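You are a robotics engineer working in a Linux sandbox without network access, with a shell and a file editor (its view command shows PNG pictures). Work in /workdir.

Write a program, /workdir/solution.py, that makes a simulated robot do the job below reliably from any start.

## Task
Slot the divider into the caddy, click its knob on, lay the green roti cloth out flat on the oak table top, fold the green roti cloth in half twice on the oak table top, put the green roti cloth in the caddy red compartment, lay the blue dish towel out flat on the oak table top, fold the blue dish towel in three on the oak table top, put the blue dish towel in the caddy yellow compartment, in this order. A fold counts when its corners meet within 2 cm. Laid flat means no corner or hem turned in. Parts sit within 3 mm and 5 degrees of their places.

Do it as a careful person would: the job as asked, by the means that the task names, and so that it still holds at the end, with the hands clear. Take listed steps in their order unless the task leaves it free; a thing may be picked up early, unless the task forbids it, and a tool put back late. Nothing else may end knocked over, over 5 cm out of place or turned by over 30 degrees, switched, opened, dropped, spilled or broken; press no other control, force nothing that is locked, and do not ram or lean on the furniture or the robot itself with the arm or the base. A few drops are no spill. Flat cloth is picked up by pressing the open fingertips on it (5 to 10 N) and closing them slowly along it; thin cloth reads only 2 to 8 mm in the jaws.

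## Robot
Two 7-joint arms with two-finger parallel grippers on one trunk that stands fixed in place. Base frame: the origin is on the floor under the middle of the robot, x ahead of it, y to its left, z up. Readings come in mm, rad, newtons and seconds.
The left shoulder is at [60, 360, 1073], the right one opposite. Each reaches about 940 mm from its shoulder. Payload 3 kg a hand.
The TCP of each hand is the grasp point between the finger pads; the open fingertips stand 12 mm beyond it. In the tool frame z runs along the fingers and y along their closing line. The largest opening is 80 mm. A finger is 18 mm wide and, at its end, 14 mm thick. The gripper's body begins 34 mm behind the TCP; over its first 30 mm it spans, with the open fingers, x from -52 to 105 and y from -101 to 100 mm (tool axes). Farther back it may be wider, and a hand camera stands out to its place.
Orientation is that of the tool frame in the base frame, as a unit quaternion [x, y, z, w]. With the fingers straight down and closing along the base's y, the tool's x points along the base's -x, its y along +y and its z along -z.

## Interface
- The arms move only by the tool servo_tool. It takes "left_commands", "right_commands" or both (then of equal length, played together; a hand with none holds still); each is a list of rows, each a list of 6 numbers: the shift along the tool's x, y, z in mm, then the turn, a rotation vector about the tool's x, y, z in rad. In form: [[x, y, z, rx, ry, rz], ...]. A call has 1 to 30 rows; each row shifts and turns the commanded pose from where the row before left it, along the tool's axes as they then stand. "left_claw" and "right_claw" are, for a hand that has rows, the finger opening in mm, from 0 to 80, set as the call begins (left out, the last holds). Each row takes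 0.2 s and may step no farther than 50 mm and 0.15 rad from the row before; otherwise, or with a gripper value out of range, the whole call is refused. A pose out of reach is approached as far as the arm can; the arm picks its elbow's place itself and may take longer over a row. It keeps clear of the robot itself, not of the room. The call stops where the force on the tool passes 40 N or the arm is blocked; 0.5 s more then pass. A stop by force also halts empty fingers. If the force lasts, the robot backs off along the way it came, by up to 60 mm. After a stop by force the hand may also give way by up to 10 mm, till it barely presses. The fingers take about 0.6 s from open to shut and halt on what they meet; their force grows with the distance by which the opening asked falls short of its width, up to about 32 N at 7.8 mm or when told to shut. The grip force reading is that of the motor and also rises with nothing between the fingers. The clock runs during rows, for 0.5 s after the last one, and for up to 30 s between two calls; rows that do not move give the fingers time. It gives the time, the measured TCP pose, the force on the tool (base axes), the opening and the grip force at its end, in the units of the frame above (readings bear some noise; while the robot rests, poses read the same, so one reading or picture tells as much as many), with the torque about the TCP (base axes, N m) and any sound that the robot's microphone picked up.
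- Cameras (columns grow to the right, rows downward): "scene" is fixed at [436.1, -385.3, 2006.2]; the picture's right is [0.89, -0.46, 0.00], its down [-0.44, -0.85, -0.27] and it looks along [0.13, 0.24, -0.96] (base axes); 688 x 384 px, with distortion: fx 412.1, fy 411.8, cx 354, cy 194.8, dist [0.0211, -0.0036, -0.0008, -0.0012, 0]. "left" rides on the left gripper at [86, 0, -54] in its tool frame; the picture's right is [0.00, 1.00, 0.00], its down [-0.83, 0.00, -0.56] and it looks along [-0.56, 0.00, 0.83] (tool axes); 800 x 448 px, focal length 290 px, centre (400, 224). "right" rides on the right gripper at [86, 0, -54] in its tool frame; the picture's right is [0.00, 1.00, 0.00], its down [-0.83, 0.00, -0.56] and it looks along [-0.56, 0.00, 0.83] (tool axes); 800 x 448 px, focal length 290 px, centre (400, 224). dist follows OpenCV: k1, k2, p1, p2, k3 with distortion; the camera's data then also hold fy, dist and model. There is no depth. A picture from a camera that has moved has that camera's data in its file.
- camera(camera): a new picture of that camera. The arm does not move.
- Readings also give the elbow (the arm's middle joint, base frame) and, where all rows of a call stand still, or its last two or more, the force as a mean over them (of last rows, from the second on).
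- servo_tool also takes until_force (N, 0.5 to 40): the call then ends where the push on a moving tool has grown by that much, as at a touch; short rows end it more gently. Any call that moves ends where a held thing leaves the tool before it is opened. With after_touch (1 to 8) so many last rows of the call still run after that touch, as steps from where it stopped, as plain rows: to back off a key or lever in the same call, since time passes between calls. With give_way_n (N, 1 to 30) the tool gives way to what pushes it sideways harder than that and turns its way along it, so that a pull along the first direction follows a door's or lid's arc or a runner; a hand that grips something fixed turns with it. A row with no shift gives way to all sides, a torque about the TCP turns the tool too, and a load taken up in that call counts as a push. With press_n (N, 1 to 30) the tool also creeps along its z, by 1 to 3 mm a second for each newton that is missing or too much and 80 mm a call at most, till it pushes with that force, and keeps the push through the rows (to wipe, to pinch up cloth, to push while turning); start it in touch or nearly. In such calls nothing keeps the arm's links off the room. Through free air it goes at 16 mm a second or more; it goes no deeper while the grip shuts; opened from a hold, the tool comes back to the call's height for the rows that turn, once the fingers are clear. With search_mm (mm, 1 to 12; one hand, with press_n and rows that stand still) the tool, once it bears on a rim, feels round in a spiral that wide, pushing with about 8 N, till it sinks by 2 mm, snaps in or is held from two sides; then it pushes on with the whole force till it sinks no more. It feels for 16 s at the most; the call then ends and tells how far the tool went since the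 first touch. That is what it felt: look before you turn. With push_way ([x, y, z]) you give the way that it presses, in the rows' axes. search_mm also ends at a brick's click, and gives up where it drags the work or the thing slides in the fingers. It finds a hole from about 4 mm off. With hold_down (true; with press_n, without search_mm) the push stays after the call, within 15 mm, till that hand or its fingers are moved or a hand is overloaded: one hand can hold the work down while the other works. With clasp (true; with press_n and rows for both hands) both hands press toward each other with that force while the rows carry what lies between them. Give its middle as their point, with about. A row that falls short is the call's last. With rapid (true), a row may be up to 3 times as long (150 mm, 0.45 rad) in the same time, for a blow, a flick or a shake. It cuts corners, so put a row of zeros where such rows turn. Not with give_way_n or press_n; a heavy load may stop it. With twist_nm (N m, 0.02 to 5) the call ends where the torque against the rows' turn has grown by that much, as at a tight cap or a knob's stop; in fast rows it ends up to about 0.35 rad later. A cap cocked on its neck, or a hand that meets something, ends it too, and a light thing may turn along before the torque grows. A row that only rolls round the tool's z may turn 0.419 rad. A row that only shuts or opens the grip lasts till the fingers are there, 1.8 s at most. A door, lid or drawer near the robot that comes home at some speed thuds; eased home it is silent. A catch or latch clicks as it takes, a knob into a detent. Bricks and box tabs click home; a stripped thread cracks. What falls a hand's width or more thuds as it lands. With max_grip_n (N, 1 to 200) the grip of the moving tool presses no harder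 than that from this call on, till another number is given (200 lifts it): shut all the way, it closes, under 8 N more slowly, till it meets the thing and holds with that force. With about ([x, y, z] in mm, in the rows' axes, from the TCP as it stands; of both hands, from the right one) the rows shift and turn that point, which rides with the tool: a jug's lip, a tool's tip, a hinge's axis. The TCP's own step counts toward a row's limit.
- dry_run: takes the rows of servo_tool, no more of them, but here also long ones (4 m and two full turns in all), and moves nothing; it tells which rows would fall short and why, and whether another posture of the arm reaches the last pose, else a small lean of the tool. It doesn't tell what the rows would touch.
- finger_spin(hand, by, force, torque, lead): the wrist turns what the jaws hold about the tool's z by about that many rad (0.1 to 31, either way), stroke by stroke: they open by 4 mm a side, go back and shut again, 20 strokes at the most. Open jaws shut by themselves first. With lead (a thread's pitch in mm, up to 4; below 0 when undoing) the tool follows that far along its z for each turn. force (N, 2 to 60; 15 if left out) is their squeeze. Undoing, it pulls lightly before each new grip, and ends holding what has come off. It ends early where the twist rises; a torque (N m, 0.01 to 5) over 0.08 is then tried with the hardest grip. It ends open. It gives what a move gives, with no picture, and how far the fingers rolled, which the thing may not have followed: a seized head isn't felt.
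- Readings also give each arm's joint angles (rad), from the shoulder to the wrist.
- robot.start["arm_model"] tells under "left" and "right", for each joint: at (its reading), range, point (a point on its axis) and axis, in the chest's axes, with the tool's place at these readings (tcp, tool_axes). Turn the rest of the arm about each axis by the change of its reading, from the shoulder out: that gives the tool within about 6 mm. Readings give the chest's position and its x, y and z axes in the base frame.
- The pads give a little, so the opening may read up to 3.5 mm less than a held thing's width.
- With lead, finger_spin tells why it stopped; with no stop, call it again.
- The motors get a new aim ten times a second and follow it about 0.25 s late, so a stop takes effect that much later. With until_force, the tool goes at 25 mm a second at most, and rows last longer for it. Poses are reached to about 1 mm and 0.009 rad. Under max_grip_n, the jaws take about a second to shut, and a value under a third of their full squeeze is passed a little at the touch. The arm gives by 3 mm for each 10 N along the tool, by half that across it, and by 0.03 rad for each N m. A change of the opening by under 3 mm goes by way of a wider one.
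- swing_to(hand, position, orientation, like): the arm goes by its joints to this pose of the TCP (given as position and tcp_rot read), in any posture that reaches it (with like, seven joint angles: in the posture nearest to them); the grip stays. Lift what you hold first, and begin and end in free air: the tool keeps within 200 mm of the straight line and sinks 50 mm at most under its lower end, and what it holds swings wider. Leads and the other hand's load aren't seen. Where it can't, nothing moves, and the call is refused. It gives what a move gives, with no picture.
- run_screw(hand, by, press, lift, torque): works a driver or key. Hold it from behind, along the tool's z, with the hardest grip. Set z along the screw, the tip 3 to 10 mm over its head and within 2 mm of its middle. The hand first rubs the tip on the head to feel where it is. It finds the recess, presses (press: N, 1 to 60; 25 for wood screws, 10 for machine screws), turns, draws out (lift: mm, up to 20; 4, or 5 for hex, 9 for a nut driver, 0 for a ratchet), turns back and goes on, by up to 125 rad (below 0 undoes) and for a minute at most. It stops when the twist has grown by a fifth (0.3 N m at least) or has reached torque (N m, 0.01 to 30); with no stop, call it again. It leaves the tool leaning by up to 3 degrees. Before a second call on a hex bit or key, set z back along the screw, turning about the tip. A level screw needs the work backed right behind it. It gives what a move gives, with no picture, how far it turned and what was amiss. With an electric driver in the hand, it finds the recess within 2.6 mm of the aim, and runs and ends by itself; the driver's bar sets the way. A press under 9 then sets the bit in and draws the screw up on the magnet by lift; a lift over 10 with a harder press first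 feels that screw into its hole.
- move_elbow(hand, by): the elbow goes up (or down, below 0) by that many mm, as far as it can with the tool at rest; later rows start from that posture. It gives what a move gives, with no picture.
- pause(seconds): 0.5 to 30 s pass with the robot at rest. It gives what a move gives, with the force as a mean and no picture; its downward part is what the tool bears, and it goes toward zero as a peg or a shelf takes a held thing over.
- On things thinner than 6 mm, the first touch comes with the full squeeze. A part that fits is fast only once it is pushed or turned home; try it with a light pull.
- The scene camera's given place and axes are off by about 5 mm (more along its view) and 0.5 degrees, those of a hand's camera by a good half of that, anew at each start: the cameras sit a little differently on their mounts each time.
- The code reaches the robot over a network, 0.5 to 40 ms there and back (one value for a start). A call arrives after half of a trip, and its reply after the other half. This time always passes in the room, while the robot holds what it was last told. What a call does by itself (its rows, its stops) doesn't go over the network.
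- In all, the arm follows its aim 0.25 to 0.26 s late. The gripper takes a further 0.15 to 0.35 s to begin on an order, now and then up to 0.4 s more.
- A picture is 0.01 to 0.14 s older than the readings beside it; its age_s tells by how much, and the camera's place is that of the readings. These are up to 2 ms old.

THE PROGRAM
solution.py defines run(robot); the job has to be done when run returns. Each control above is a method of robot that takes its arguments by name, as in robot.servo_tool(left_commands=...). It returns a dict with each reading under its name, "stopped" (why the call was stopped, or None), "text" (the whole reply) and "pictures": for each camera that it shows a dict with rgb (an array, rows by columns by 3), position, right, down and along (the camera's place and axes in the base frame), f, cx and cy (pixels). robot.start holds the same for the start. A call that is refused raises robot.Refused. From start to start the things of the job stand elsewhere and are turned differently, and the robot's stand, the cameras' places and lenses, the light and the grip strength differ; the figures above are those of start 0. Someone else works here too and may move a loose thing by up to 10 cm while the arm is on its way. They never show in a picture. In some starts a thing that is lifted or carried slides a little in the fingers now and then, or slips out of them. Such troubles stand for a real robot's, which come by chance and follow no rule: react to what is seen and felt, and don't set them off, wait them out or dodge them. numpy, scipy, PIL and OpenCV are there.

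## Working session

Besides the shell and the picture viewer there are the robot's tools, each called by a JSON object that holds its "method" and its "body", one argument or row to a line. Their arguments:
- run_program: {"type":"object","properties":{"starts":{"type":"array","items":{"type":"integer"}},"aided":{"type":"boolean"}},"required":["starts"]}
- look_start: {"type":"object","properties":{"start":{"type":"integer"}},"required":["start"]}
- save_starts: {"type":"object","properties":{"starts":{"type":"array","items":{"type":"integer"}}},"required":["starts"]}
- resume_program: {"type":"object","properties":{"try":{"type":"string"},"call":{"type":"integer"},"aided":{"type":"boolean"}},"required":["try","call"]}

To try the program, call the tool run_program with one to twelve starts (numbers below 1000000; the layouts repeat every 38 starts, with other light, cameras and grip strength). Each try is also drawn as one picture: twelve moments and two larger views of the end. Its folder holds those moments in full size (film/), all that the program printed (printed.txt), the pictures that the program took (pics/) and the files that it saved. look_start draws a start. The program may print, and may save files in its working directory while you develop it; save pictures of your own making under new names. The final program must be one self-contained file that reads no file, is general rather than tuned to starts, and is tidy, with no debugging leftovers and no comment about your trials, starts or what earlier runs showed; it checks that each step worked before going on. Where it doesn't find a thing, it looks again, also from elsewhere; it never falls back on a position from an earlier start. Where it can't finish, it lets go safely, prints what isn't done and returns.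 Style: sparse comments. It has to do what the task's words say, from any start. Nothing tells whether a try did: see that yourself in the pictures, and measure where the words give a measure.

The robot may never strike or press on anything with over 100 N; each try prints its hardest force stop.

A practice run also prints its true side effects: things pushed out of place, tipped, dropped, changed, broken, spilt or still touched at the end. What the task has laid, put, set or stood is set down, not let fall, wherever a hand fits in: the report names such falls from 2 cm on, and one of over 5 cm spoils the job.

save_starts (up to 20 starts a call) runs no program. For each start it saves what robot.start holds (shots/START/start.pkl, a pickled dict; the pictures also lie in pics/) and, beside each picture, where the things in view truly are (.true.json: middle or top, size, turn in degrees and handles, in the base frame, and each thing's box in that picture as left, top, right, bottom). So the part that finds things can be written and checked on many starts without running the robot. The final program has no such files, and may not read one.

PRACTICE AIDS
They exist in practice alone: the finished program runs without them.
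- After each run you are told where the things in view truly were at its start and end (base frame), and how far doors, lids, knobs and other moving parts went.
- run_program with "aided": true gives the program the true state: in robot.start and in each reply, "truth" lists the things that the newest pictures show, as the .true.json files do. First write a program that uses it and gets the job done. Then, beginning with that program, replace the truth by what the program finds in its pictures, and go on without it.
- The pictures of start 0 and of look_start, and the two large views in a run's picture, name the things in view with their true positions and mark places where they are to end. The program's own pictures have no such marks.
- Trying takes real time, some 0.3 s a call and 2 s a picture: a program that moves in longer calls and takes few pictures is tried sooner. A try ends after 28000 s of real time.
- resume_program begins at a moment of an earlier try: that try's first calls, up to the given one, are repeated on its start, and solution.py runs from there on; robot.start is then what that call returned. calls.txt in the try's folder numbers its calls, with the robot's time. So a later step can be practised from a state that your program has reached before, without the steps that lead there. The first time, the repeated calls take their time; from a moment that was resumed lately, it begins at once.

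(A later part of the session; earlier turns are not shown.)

{"method": "run_program", "body": {
  "starts": [114,117,121,128,130,135,140,143]
}}

```text
start 114: the program ran to its end; ended at 1048 s after 509 calls; force stops 1, the hardest at 40 N; side effects: none; picture: runs/039_start114/film.png
truly, at the start (base frame, mm): caddy divider middle [790.0, -328.0, 767.0], turned -12.0 degrees; divider knob middle [767.0, -152.0, 742.0], turned -93.0 degrees; green roti cloth middle [480.0, 359.0, 746.0]; oak table top top [680.0, -50.0, 730.0], turned -90.0 degrees; caddy red compartment top [530.0, -467.0, 736.0], turned -90.0 degrees; blue dish towel middle [772.0, 228.0, 751.0]; caddy yellow compartment top [530.0, -280.0, 736.0], turned -90.0 degrees
truly, at the end (base frame, mm): caddy divider middle [538.0, -370.0, 767.0], turned -91.0 degrees; divider knob middle [538.0, -370.0, 799.0], turned -111.0 degrees; green roti cloth middle [485.0, -463.0, 742.0]; oak table top top [680.0, -50.0, 730.0], turned -90.0 degrees; caddy red compartment top [536.0, -467.0, 736.0], turned -91.0 degrees; blue dish towel middle [542.0, -283.0, 744.0]; caddy yellow compartment top [539.0, -280.0, 736.0], turned -91.0 degrees; linen caddy middle [537.0, -377.0, 755.0], turned -91.0 degrees; chilli cup middle [540.0, 625.0, 753.0], turned -90.0 degrees; turmeric cup middle [625.0, 625.0, 753.0], turned -90.0 degrees; nigella cup middle [540.0, 705.0, 753.0], turned -90.0 degrees; saffron cup middle [710.0, 625.0, 753.0], turned -90.0 degrees; divider holder middle [789.0, -328.0, 741.0], turned -102.0 degrees; cumin cup middle [710.0, 705.0, 753.0], turned -90.0 degrees
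rigid t68 onel onel onel | 29 MISS hem | 29 MISS hem | 30 hem | 30 hem | 30 onel | 37 skew | 65 hem | 80 d5 s13 hem | 81 d5 s9 hem | 82 d3 s18 hem | 82 d6 s7 w 1.6 2.1 (7 11 L290 o-36,-20 s-21) (7 11 L292 o-37,-20 s-21) (7 11 L292 o-35,-18 s-20) (7 11 L291 o-34,-18 s-18) (7 10 L291 o-32,-19 s-17) [ 298 146 281 148 d9 ] w 3.1 3.3 [ 162 157 147 149 d11 ] relax stow 120 0.4 r -1 1 3 [3.1] [ 159 152 145 142 d10 ] t639
| 36 onel | 36 hem | 39 onel | 46 hem | 71 skew | 38 hem | 71 onel | 47 skew | 49 hem | 90 d17 s36 hem | 97 d14 s4 w 2.7 2.9 [ 131 259 132 262 d4 ] stow 185 0 r 1 -1 0 [8.7] REDO the caddy is not in sight t1039

start 117: the program ran to its end; ended at 971 s after 472 calls; force stops 3, the hardest at 40 N; side effects: none; picture: runs/039_start117/film.png
truly, at the start (base frame, mm): caddy divider middle [824.0, -290.0, 767.0], turned 1.0 degrees; divider knob middle [891.0, -233.0, 742.0], turned -30.0 degrees; green roti cloth middle [514.0, 340.0, 749.0]; oak table top top [730.0, -50.0, 730.0], turned -90.0 degrees; caddy red compartment top [580.0, -467.0, 736.0], turned -90.0 degrees; blue dish towel middle [775.0, 154.0, 747.0]; caddy yellow compartment top [580.0, -280.0, 736.0], turned -90.0 degrees
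truly, at the end (base frame, mm): caddy divider middle [604.0, -312.0, 767.0], turned -88.0 degrees; divider knob middle [604.0, -312.0, 799.0], turned -42.0 degrees; green roti cloth middle [552.0, -403.0, 743.0]; oak table top top [730.0, -50.0, 730.0], turned -90.0 degrees; caddy red compartment top [607.0, -410.0, 736.0], turned -88.0 degrees; blue dish towel middle [579.0, -230.0, 747.0]; caddy yellow compartment top [600.0, -223.0, 736.0], turned -88.0 degrees; linen caddy middle [603.0, -321.0, 755.0], turned -88.0 degrees; chilli cup middle [590.0, 625.0, 753.0], turned -90.0 degrees; turmeric cup middle [675.0, 625.0, 753.0], turned -90.0 degrees; sumac cup middle [675.0, 705.0, 753.0], turned -90.0 degrees; saffron cup middle [760.0, 625.0, 753.0], turned -90.0 degrees; divider holder middle [824.0, -290.0, 741.0], turned -89.0 degrees; cumin cup middle [760.0, 705.0, 753.0], turned -90.0 degrees; salt cup middle [675.0, 785.0, 753.0], turned -90.0 degrees
AGAIN rigid t97 relax onel onel onel | 30 skew | 48 hem | 82 d22 s3 hem | 82 d3 s9 hem | 81 d11 s18 hem relax | 81 d18 s5 hem relax | 83 d8 s4 w 2.2 2.4 (12 3 L271 o-22,-23 s-6) (12 5 L270 o-20,-20 s-7) (15 5 L272 o-23,-19 s-8) (14 5 L272 o-22,-18 s-8) (10 4 L274 o-24,-21 s-9) [ 294 144 295 146 d5 ] w 3.2 3.1 [ 178 158 140 145 d21 ] BAD relax stow 120 0.4 r -1 1 3 [3.1] [ 166 160 143 145 d19 ] REDO it would not lie neatly t578
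| 34 onel | 43 skew | 60 MISS hem | 60 hem | 54 skew | 59 onel | 41 skew | 36 skew | 64 hem | 87 d6 s34 hem | 88 d9 s33 w 2.7 3.3 [ 120 265 119 258 d10 ] stow 185 0 r 1 -1 2 [6.6] relax [ 267 104 276 191 d22 ] REDO it came unfolded t964

start 121: the program ran to its end; ended at 718 s after 376 calls; force stops 0; side effects: none; picture: runs/039_start121/film.png
truly, at the start (base frame, mm): caddy divider middle [757.0, -153.0, 767.0], turned 15.0 degrees; divider knob middle [699.0, 40.0, 742.0], turned 87.0 degrees; green roti cloth middle [451.0, 451.0, 747.0]; oak table top top [630.0, 50.0, 730.0], turned -90.0 degrees; caddy red compartment top [480.0, -367.0, 736.0], turned -90.0 degrees; blue dish towel middle [750.0, 314.0, 747.0]; caddy yellow compartment top [480.0, -180.0, 736.0], turned -90.0 degrees; linen caddy middle [480.0, -278.0, 755.0], turned -90.0 degrees; divider holder middle [757.0, -153.0, 741.0], turned -75.0 degrees
truly, at the end (base frame, mm): caddy divider middle [481.0, -269.0, 767.0], turned -90.0 degrees; oak table top top [630.0, 50.0, 730.0], turned -90.0 degrees; blue dish towel middle [595.0, 249.0, 732.0]; caddy yellow compartment top [480.0, -180.0, 736.0], turned -90.0 degrees; chilli cup middle [490.0, 725.0, 753.0], turned -90.0 degrees
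RETRY RETRY RETRY RETRY RETRY rigid t89 onel onel | 37 skew | 53 hem | 82 d12 s9 hem | 84 d13 s2 hem | 84 d14 s1 hem | 82 d16 s9 hem | 82 d17 s6 hem | 81 d18 s10 hem | 83 d5 s6 w 2.0 2.6 (5 8 L288 o-4,-2 s6) (4 9 L287 o-4,0 s4) (5 8 L286 o-8,0 s5) (4 8 L286 o-1,1 s9) [ 303 147 297 135 d7 ] w 7.9 3.3 [ 147 178 157 151 d26 ] BAD stow 120 0.4 r -1 1 3 [3.8] [ 126 171 173 151 d18 ] REDO it came unfolded t565
| 43 onel | 40 hem | 91 d37 s20 hem | 97 d9 s1 hem | 97 d6 s3 MISS REDO the pinch missed t714
Not done (it found no way there; nothing moved): lay the towel flat; fold the towel; put the towel into the yellow compartment

start 128: the program ran to its end; ended at 746 s after 374 calls; force stops 2, the hardest at 40 N; side effects: none; picture: runs/039_start128/film.png
truly, at the start (base frame, mm): caddy divider middle [823.0, -182.0, 767.0], turned -15.0 degrees; divider knob middle [690.0, -72.0, 742.0], turned -84.0 degrees; green roti cloth middle [427.0, 409.0, 746.0]; oak table top top [630.0, 0.0, 730.0], turned -90.0 degrees; caddy red compartment top [480.0, -417.0, 736.0], turned -90.0 degrees; blue dish towel middle [725.0, 217.0, 748.0]; caddy yellow compartment top [480.0, -230.0, 736.0], turned -90.0 degrees; linen caddy middle [480.0, -328.0, 755.0], turned -90.0 degrees
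truly, at the end (base frame, mm): caddy divider middle [481.0, -318.0, 767.0], turned -90.0 degrees; divider knob middle [481.0, -318.0, 799.0], turned -109.0 degrees; green roti cloth middle [426.0, -419.0, 740.0]; oak table top top [630.0, 0.0, 730.0], turned -90.0 degrees; caddy red compartment top [482.0, -416.0, 736.0], turned -90.0 degrees; blue dish towel middle [485.0, -229.0, 743.0]; caddy yellow compartment top [482.0, -229.0, 736.0], turned -90.0 degrees; linen caddy middle [482.0, -327.0, 755.0], turned -90.0 degrees; chilli cup middle [490.0, 675.0, 753.0], turned -90.0 degrees; turmeric cup middle [575.0, 675.0, 753.0], turned -90.0 degrees; saffron cup middle [660.0, 675.0, 753.0], turned -90.0 degrees; nigella cup middle [490.0, 755.0, 753.0], turned -90.0 degrees; sumac cup middle [575.0, 755.0, 753.0], turned -90.0 degrees; cumin cup middle [660.0, 755.0, 753.0], turned -90.0 degrees
rigid t71 onel onel | 34 skew | 48 hem | 80 d3 s10 hem relax | 84 d3 s9 hem | 84 d4 s9 w 2.0 1.9 (5 9 L297 o-31,-18 s-15) (5 9 L297 o-36,-16 s-16) (5 9 L297 o-31,-16 s-15) (5 9 L298 o-35,-18 s-17) (5 9 L297 o-34,-16 s-17) [ 293 150 295 142 d4 ] w 2.9 3.8 [ 150 149 148 150 d4 ] relax stow 120 0.4 r -1 1 3 [6.3] [ 146 146 142 150 d4 ] t448
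| 36 onel | 48 skew | 38 skew | 35 onel MISS | 35 skew | 83 d18 s46 hem | 98 d15 s0 hem | 99 d8 s0 w 2.4 4.0 [ 263 135 263 140 d25 ] BAD stow 185 0 l 1 -1 1 [13.4] [ 244 135 244 132 d18 ] REDO it would not lie neatly t738

start 130: the program ran to its end; ended at 671 s after 344 calls; force stops 3, the hardest at 40 N; side effects: none; picture: runs/039_start130/film.png
truly, at the start (base frame, mm): caddy divider middle [756.0, -204.0, 767.0], turned 3.0 degrees; divider knob middle [670.0, -82.0, 742.0], turned 70.0 degrees; green roti cloth middle [415.0, 422.0, 748.0]; oak table top top [630.0, 0.0, 730.0], turned -90.0 degrees; caddy red compartment top [480.0, -417.0, 736.0], turned -90.0 degrees; blue dish towel middle [720.0, 337.0, 749.0]; divider holder middle [756.0, -204.0, 741.0], turned -87.0 degrees; linen caddy middle [480.0, -328.0, 755.0], turned -90.0 degrees
truly, at the end (base frame, mm): caddy divider middle [481.0, -321.0, 767.0], turned -90.0 degrees; divider knob middle [481.0, -321.0, 799.0], turned 45.0 degrees; green roti cloth middle [428.0, -424.0, 740.0]; oak table top top [630.0, 0.0, 730.0], turned -90.0 degrees; caddy red compartment top [480.0, -419.0, 736.0], turned -90.0 degrees; blue dish towel middle [570.0, 194.0, 735.0]; caddy yellow compartment top [480.0, -232.0, 736.0], turned -90.0 degrees; linen caddy middle [480.0, -330.0, 755.0], turned -90.0 degrees; divider holder middle [756.0, -204.0, 741.0], turned -87.0 degrees
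rigid t66 onel onel onel | 40 hem | 62 hem | 64 hem | 84 d6 s6 w 2.1 2.0 (5 4 L292 o-4,6 s-16) [ 296 144 293 147 d4 ] w 3.1 10.4 [ 161 165 145 146 d20 ] BAD relax stow 120 0.4 r -1 1 3 [2.4] [ 158 150 148 143 d11 ] t382
| 42 onel | 42 MISS skew | 43 skew | 42 skew | 51 MISS skew | 53 skew | 39 skew | 54 onel | 48 skew | 53 hem | 82 d26 s45 Not done (it would not lie flat): lay the towel flat; fold the towel; put the towel into the yellow compartment

start 135: the program ran to its end; ended at 672 s after 350 calls; force stops 8, the hardest at 40 N; side effects: none; picture: runs/039_start135/film.png
truly, at the start (base frame, mm): caddy divider middle [754.0, -296.0, 767.0], turned -4.0 degrees; divider knob middle [855.0, -189.0, 742.0], turned -3.0 degrees; green roti cloth middle [461.0, 388.0, 747.0]; oak table top top [680.0, -50.0, 730.0], turned -90.0 degrees; caddy red compartment top [530.0, -467.0, 736.0], turned -90.0 degrees; blue dish towel middle [787.0, 184.0, 749.0]; caddy yellow compartment top [530.0, -280.0, 736.0], turned -90.0 degrees
truly, at the end (base frame, mm): caddy divider middle [529.0, -371.0, 767.0], turned -90.0 degrees; divider knob middle [529.0, -371.0, 799.0], turned -15.0 degrees; green roti cloth middle [472.0, -463.0, 741.0]; oak table top top [680.0, -50.0, 730.0], turned -90.0 degrees; caddy red compartment top [530.0, -468.0, 736.0], turned -90.0 degrees; blue dish towel middle [584.0, 35.0, 739.0]; caddy yellow compartment top [530.0, -281.0, 736.0], turned -90.0 degrees; linen caddy middle [530.0, -378.0, 755.0], turned -90.0 degrees; divider holder middle [754.0, -296.0, 741.0], turned -94.0 degrees
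rigid t72 onel onel | 35 skew | 46 hem | 82 d5 s12 hem | 83 d5 s6 w 2.0 1.9 (7 7 L291 o1,-7 s-1) (7 5 L291 o1,-5 s-1) (7 5 L291 o0,-7 s0) [ 289 144 297 142 d11 ] w 2.1 4.7 [ 148 160 152 156 d5 ] relax stow 120 0.4 r -1 1 3 [3.9] [ 144 155 143 155 d8 ] t389
| 41 onel | 41 skew | 29 skew | 33 onel | 39 skew | 40 MISS skew | 40 MISS skew | 39 skew | 47 hem | 72 hem | 60 Not done (it would not lie flat): lay the towel flat; fold the towel; put the towel into the yellow compartment

start 140: the program ran to its end; ended at 592 s after 306 calls; force stops 0; side effects: none; picture: runs/039_start140/film.png
truly, at the start (base frame, mm): caddy divider middle [680.0, -259.0, 767.0], turned 22.0 degrees; divider knob middle [545.0, 29.0, 742.0], turned -40.0 degrees; green roti cloth middle [371.0, 301.0, 745.0]; oak table top top [580.0, -50.0, 730.0], turned -90.0 degrees; caddy red compartment top [430.0, -467.0, 736.0], turned -90.0 degrees; blue dish towel middle [682.0, 216.0, 746.0]; caddy yellow compartment top [430.0, -280.0, 736.0], turned -90.0 degrees; divider holder middle [680.0, -259.0, 741.0], turned -68.0 degrees; linen caddy middle [430.0, -378.0, 755.0], turned -90.0 degrees
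truly, at the end (base frame, mm): caddy divider middle [425.0, -369.0, 767.0], turned -89.0 degrees; divider knob middle [425.0, -369.0, 799.0], turned -79.0 degrees; green roti cloth middle [373.0, -463.0, 741.0]; oak table top top [580.0, -50.0, 730.0], turned -90.0 degrees; caddy red compartment top [426.0, -466.0, 736.0], turned -89.0 degrees; blue dish towel middle [422.0, -281.0, 741.0]; caddy yellow compartment top [424.0, -279.0, 736.0], turned -89.0 degrees; linen caddy middle [425.0, -376.0, 755.0], turned -89.0 degrees; divider holder middle [680.0, -259.0, 741.0], turned -68.0 degrees; sumac cup middle [525.0, 705.0, 753.0], turned -90.0 degrees; nigella cup middle [440.0, 705.0, 753.0], turned -90.0 degrees; cumin cup middle [610.0, 705.0, 753.0], turned -90.0 degrees; salt cup middle [525.0, 785.0, 753.0], turned -90.0 degrees; cardamom cup middle [440.0, 785.0, 753.0], turned -90.0 degrees; rose petal cup middle [610.0, 785.0, 753.0], turned -90.0 degrees
rigid t66 onel onel | 34 hem | 44 hem | 82 d7 s12 hem relax | 83 d5 s7 w 2.2 2.5 (6 4 L289 o-19,-15 s0) (4 3 L289 o-13,-12 s1) [ 299 147 295 140 d4 ] w 7.8 3.3 [ 155 166 146 148 d19 ] BAD stow 120 0.4 r -1 1 3 [3.3] [ 155 149 156 144 d17 ] REDO it would not lie neatly t370
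| 39 onel | 36 skew | 50 hem | 76 hem | 98 d8 s2 w 3.0 3.1 [ 135 266 131 256 d8 ] stow 185 0 l -1 -1 2 [6.0] [ 244 152 242 128 d16 ] REDO it would not lie neatly t585

start 143: the program ran to its end; ended at 786 s after 383 calls; force stops 0; side effects: none; picture: runs/039_start143/film.png
truly, at the start (base frame, mm): caddy divider middle [901.0, -134.0, 767.0], turned 22.0 degrees; divider knob middle [792.0, -43.0, 742.0], turned -105.0 degrees; green roti cloth middle [577.0, 400.0, 749.0]; oak table top top [780.0, 0.0, 730.0], turned -90.0 degrees; caddy red compartment top [630.0, -417.0, 736.0], turned -90.0 degrees; blue dish towel middle [860.0, 339.0, 747.0]; caddy yellow compartment top [630.0, -230.0, 736.0], turned -90.0 degrees
truly, at the end (base frame, mm): caddy divider middle [633.0, -320.0, 767.0], turned -90.0 degrees; divider knob middle [633.0, -320.0, 799.0], turned -129.0 degrees; green roti cloth middle [570.0, -414.0, 744.0]; oak table top top [780.0, 0.0, 730.0], turned -90.0 degrees; caddy red compartment top [632.0, -417.0, 736.0], turned -90.0 degrees; blue dish towel middle [657.0, -235.0, 742.0]; caddy yellow compartment top [634.0, -230.0, 736.0], turned -90.0 degrees; linen caddy middle [633.0, -328.0, 755.0], turned -90.0 degrees; chilli cup middle [640.0, 675.0, 753.0], turned -90.0 degrees; turmeric cup middle [725.0, 675.0, 753.0], turned -90.0 degrees; nigella cup middle [640.0, 755.0, 753.0], turned -90.0 degrees; sumac cup middle [725.0, 755.0, 753.0], turned -90.0 degrees
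rigid t79 onel onel | 31 skew | 49 skew | 44 hem | 70 hem | 83 d6 s9 hem | 84 d4 s5 w 2.4 2.3 (5 9 L289 o-14,3 s-12) (5 9 L290 o-16,5 s-11) (5 10 L289 o-17,3 s-12) (4 9 L289 o-15,0 s-10) [ 310 137 283 133 d9 ] BAD w 2.8 7.1 [ 156 156 146 138 d17 ] stow 120 0.4 r -1 1 3 [2.6] [ 142 143 141 147 d14 ] REDO it would not lie neatly t478
| 30 onel | 32 hem | 40 skew | 40 skew | 88 d41 s35 hem | 95 d11 s5 hem | 98 d9 s0 hem | 97 d7 s2 w 2.3 2.8 [ 267 129 256 138 d9 ] stow 185 0 r 1 -1 3 [7.4] [ 250 127 250 148 d17 ] REDO it would not lie neatly t779
```

```bash
cd /workdir; cat dev/gv.py; ls runs/039_start114 | head -80; cat dev/x_dbg.py
```

```text
import sys,glob,cv2,numpy as np
# gv.py out pattern runs... : one row per run of the debug pictures whose names match
import re
S=int(sys.argv[2]); rows=[]
for r in sys.argv[4:]:
  for d in sorted(glob.glob(f'/workdir/runs/{r}*')):
    ims=[]; ws=[]
    for f in sorted(glob.glob(d+'/[cswpq][0-9]*.png'),key=lambda f:f.split('/')[-1][1:4]):
        n=f.split('/')[-1]
        if not re.search(sys.argv[3],n): continue
        im=cv2.imread(f)
        if n[0]=='w':
            ws.append(im)
            if len(ws)<2: continue
            im=np.vstack(ws); ws=[]
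        elif n[0]=='s':
            m=((im[...,0]==0)&(im[...,1]==255)&(im[...,2]==255))|((im[...,0]==0)&(im[...,1]==0)&(im[...,2]==255))
            ys,xs=np.nonzero(m)
            if len(xs): c=((xs.min()+xs.max())/2,(ys.min()+ys.max())/2); k=int(max(np.ptp(xs),np.ptp(ys),130)+50); im=cv2.getRectSubPix(cv2.copyMakeBorder(im,200,200,200,200,0),(k,k),(c[0]+200,c[1]+200))
        elif n[0]=='q': im=im[:,100:700]
        elif n[0]=='p': im=im[0:448,176:624]
        else: im=im[10:230,290:510]
        sc=S/im.shape[0]; im=cv2.resize(im,(int(im.shape[1]*sc),S),interpolation=cv2.INTER_AREA if sc<1 else cv2.INTER_CUBIC)
        cv2.putText(im,d.split('start')[1]+' '+n[1:-4],(3,S-5),0,0.42,(0,255,255),1); ims.append(im)
    row=[]
    for im in ims:
        if sum(i.shape[1] for i in row)+im.shape[1]>2000: rows.append(np.hstack(row)); row=[]
        row.append(im)
    if row: rows.append(np.hstack(row))
if len(sys.argv[1].split(':'))>1:
    out=[]; 
    for r in rows:
        if out and out[-1].shape[1]+r.shape[1]+6<=2000: out[-1]=np.hstack([out[-1],r[:,:6]*0,r])
        else: out.append(r)
    rows=out
W=max(r.shape[1] for r in rows)
cv2.imwrite('/workdir/view/'+sys.argv[1].split(':')[0]+'.png',np.vstack([cv2.copyMakeBorder(r,0,2,0,W-r.shape[1],0) for r in rows]))
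c028_half.png
c029_half.png
c035_quarter.png
calls.txt
film
film.png
k001_right.pkl
k002_left.pkl
k003_left.pkl
k004_right.pkl
k005_left.pkl
k006_right.pkl
k007_right.pkl
k008_right.pkl
k009_left.pkl
k010_left.pkl
k011_left.pkl
k012_right.pkl
k013_right.pkl
k014_left.pkl
k015_right.pkl
k016_left.pkl
k017_left.pkl
k018_left.pkl
k019_left.pkl
k020_left.pkl
k021_left.pkl
k022_left.pkl
k023_left.pkl
k024_left.pkl
k025_left.pkl
k026_left.pkl
k027_left.pkl
k028_left.pkl
k029_left.pkl
k030_left.pkl
k031_left.pkl
k032_left.pkl
k033_left.pkl
k034_left.pkl
k035_left.pkl
k036_right.pkl
k037_left.pkl
k038_right.pkl
k039_left.pkl
k040_right.pkl
k041_left.pkl
k042_right.pkl
k043_left.pkl
k044_right.pkl
k045_left.pkl
k046_right.pkl
k047_left.pkl
k048_left.pkl
k049_left.pkl
k050_left.pkl
k051_right.pkl
k052_left.pkl
k053_right.pkl
k054_left.pkl
k055_left.pkl
k056_right.pkl
k057_right.pkl
k058_right.pkl
k059_right.pkl
k060_left.pkl
k061_left.pkl
k062_left.pkl
k063_left.pkl
k064_left.pkl
k065_left.pkl
k066_left.pkl
k067_left.pkl
k068_left.pkl
k069_left.pkl
k070_left.pkl
k071_left.pkl
k072_left.pkl
k073_left.pkl
k074_right.pkl


import time, pickle  #dbg
LOG = open('log.txt', 'w')  #dbg
COUNT = [0]  #dbg
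def log(*a):  #dbg
    print(*[np.round(x, 1).tolist() if isinstance(x, (np.ndarray, float)) else x for x in a], file=LOG, flush=True)  #dbg
def say(arms, tag):  #dbg
    r = arms.read  #dbg
    log(tag, 't', r['clock'], [l for l in r['text'].split('\n') if not l.startswith(('left_', 'right_', 'chest', 'clock')) and 'joints allow' not in l], *[(h[0], r[h + '_position'], r[h + '_ft_force'], r[h + '_width'], np.array(r[h + '_joint angles'])) for h in HANDS])  #dbg
def snap(arms, h, tag):  #dbg
    COUNT[0] += 1  #dbg
    cv2.imwrite('c%03d_%s.png' % (COUNT[0], tag), arms.robot.camera(camera=h)['pictures'][h]['rgb'][:, :, ::-1])  #dbg
def draw(s, tag, marks=(), view=None):  #dbg
    COUNT[0] += 1  #dbg
    im = np.ascontiguousarray(np.clip(s.img[:, :, ::-1] * (190.0 / np.percentile(s.img[s.img[..., 0] > 0][:, 0], 70)), 0, 255).astype(np.uint8))  #dbg
    pt = lambda p: tuple(int(round(v)) for v in p[:2] - s.lo)  #dbg
    for k0, m in s.hems:  #dbg
        cv2.polylines(im, [np.int32((s.rim - s.lo - 3 * s.inward)[(k0 + np.arange(m)) % len(s.rim)])], False, (0, 255, 255), 1)  #dbg
    for c in s.corners:  #dbg
        cv2.circle(im, pt(c.point), int(2 + 8 * c.square), (0, 0, 255), 1)  #dbg
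    for p in marks:  #dbg
        cv2.circle(im, pt(p), 4, (255, 0, 255), -1)  #dbg
    cv2.imwrite('s%03d_%s.png' % (COUNT[0], tag), np.ascontiguousarray(im.transpose(1, 0, 2)[::-1, ::-1]))  #dbg
    if getattr(s, 'dump', None):  #dbg
        pickle.dump(s.dump, open('v%03d.pkl' % COUNT[0], 'wb'))  #dbg
def dump(a, h, tag):  #dbg
    COUNT[0] += 1  #dbg
    v = a.look(h)  #dbg
    cv2.imwrite('c%03d_%s.png' % (COUNT[0], tag), v.rgb[:, :, ::-1])  #dbg
    pickle.dump({k: x for k, x in v.__dict__.items() if k != 'rgb'}, open('c%03d_%s.pkl' % (COUNT[0], tag), 'wb'))  #dbg
LOOKS = [0]  #dbg
def keep(view, h):  #dbg
    LOOKS[0] += 1  #dbg
    log('look', LOOKS[0], h)  #dbg
    pickle.dump({k: x for k, x in view.__dict__.items() if k != 'rgb'}, open('k%03d_%s.pkl' % (LOOKS[0], h), 'wb'))  #dbg
def truth(a, tag, pose):  #dbg
    for t in getattr(a, 'truth', None) or []:  #dbg
        if t['name'] in ('caddy divider', 'divider knob', 'linen caddy', 'divider holder'): log('   true', tag, t['name'], t['centre'], t['yaw'], t['tilt'], t['foot_top_z'])  #dbg
    if pose: log('   mine', tag, pose[0], yaw_of(pose[1] @ DOWN) * 57.3)  #dbg
def wide_spy(F, tag):  #dbg
    a = F.arms  #dbg
    for h in HANDS:  #dbg
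        v = a.look(h); COUNT[0] += 1; p, R = a.pose(h)  #dbg
        X, Y = np.meshgrid(np.arange(-140, 140, 0.5), np.arange(40, -60, -0.5))  #dbg
        P = at(p, TOP + 2) + X[..., None] * unit(at(R[:, 1], 0)) + Y[..., None] * unit(at(R[:, 0], 0))  #dbg
        im = cv2.remap(v.rgb, v.project(P).astype(np.float32), None, cv2.INTER_LINEAR)[:, :, ::-1]  #dbg
        im = np.clip(im * (210 / np.percentile(im, 98)), 0, 255).astype(np.uint8)  #dbg
        for x in range(-130, 131, 10): cv2.line(im, (int((x + 140) * 2), 15), (int((x + 140) * 2), 25 if x % 50 else 40), (0, 0, 255), 1)  #dbg
        cv2.imwrite('w%03d_%s_%s.png' % (COUNT[0], tag, h[0]), im)  #dbg
def closeups(F, q, size):  #dbg
    a = F.arms  #dbg
    if F.colour != 'green' or not CLOSE: return  #dbg
    if size[1] > 200: F.out1 = F.out  #dbg
    F.flip = 1  #dbg
    for k in np.argsort(q @ F.out)[:2] if size[1] > 200 else [np.argmin(q @ (F.out + F.out1 * F.flip))]:  #dbg
        d = unit(unit(q[(k + 1) % 4] - q[k]) + unit(q[k - 1] - q[k]))  #dbg
        pose = a.stretched('left', over(q[k] + 5 * d, 26), tool(heading(d)))  #dbg
        up = {'left': (pose[0] + 70 * UP, pose[1])}  #dbg
        if abs(a.roll('left', *pose)) < 2.7 and a.can(up, {'left': pose}):  #dbg
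            a.move(a.rise(90), up, {'left': pose}, claw=80)  #dbg
            COUNT[0] += 1; v = a.look('left')  #dbg
            im = np.ascontiguousarray(v.rgb[:, :, ::-1]); im = np.clip(im * (210 / np.percentile(im, 98)), 0, 255).astype(np.uint8)  #dbg
            ring = np.int32(v.project(np.array([at(q[k] + 20 * way(t), TOP + 2) for t in np.arange(0, 6.28, 0.15)])))  #dbg
            for u in ring: cv2.circle(im, tuple(map(int, u)), 0, (0, 0, 255), 1)  #dbg
            cv2.imwrite('c%03d_%s.png' % (COUNT[0], 'half' if size[1] > 200 else 'quarter'), im[::-1, ::-1])  #dbg
CLOSE = True  #dbg
def spy(F, tag):  #dbg
    for h in HANDS:  #dbg
        COUNT[0] += 1; im = F.arms.look(h).rgb[::-1, ::-1, ::-1]  #dbg
        cv2.imwrite('p%03d_%s_%s.png' % (COUNT[0], tag, h[0]), np.clip(im * (210 / np.percentile(im, 98)), 0, 255).astype(np.uint8))  #dbg
def watch(F, h, down):  #dbg
    a = F.arms  #dbg
    for part in (down[:2], down[2:4], down[4:]):  #dbg
        a.move(*[{h: pose} for pose in part], step=22)  #dbg
        COUNT[0] += 1; im = a.look(h).rgb[::-1, ::-1, ::-1]  #dbg
        cv2.imwrite('q%03d_stow.png' % COUNT[0], np.clip(im * (210 / np.percentile(im, 98)), 0, 255).astype(np.uint8))  #dbg
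def peep(a, h):  #dbg
    COUNT[0] += 1; im = a.look(h).rgb[::-1, ::-1, ::-1]  #dbg
    cv2.imwrite('q%03d_stow.png' % COUNT[0], np.clip(im * (210 / np.percentile(im, 98)), 0, 255).astype(np.uint8))  #dbg
```

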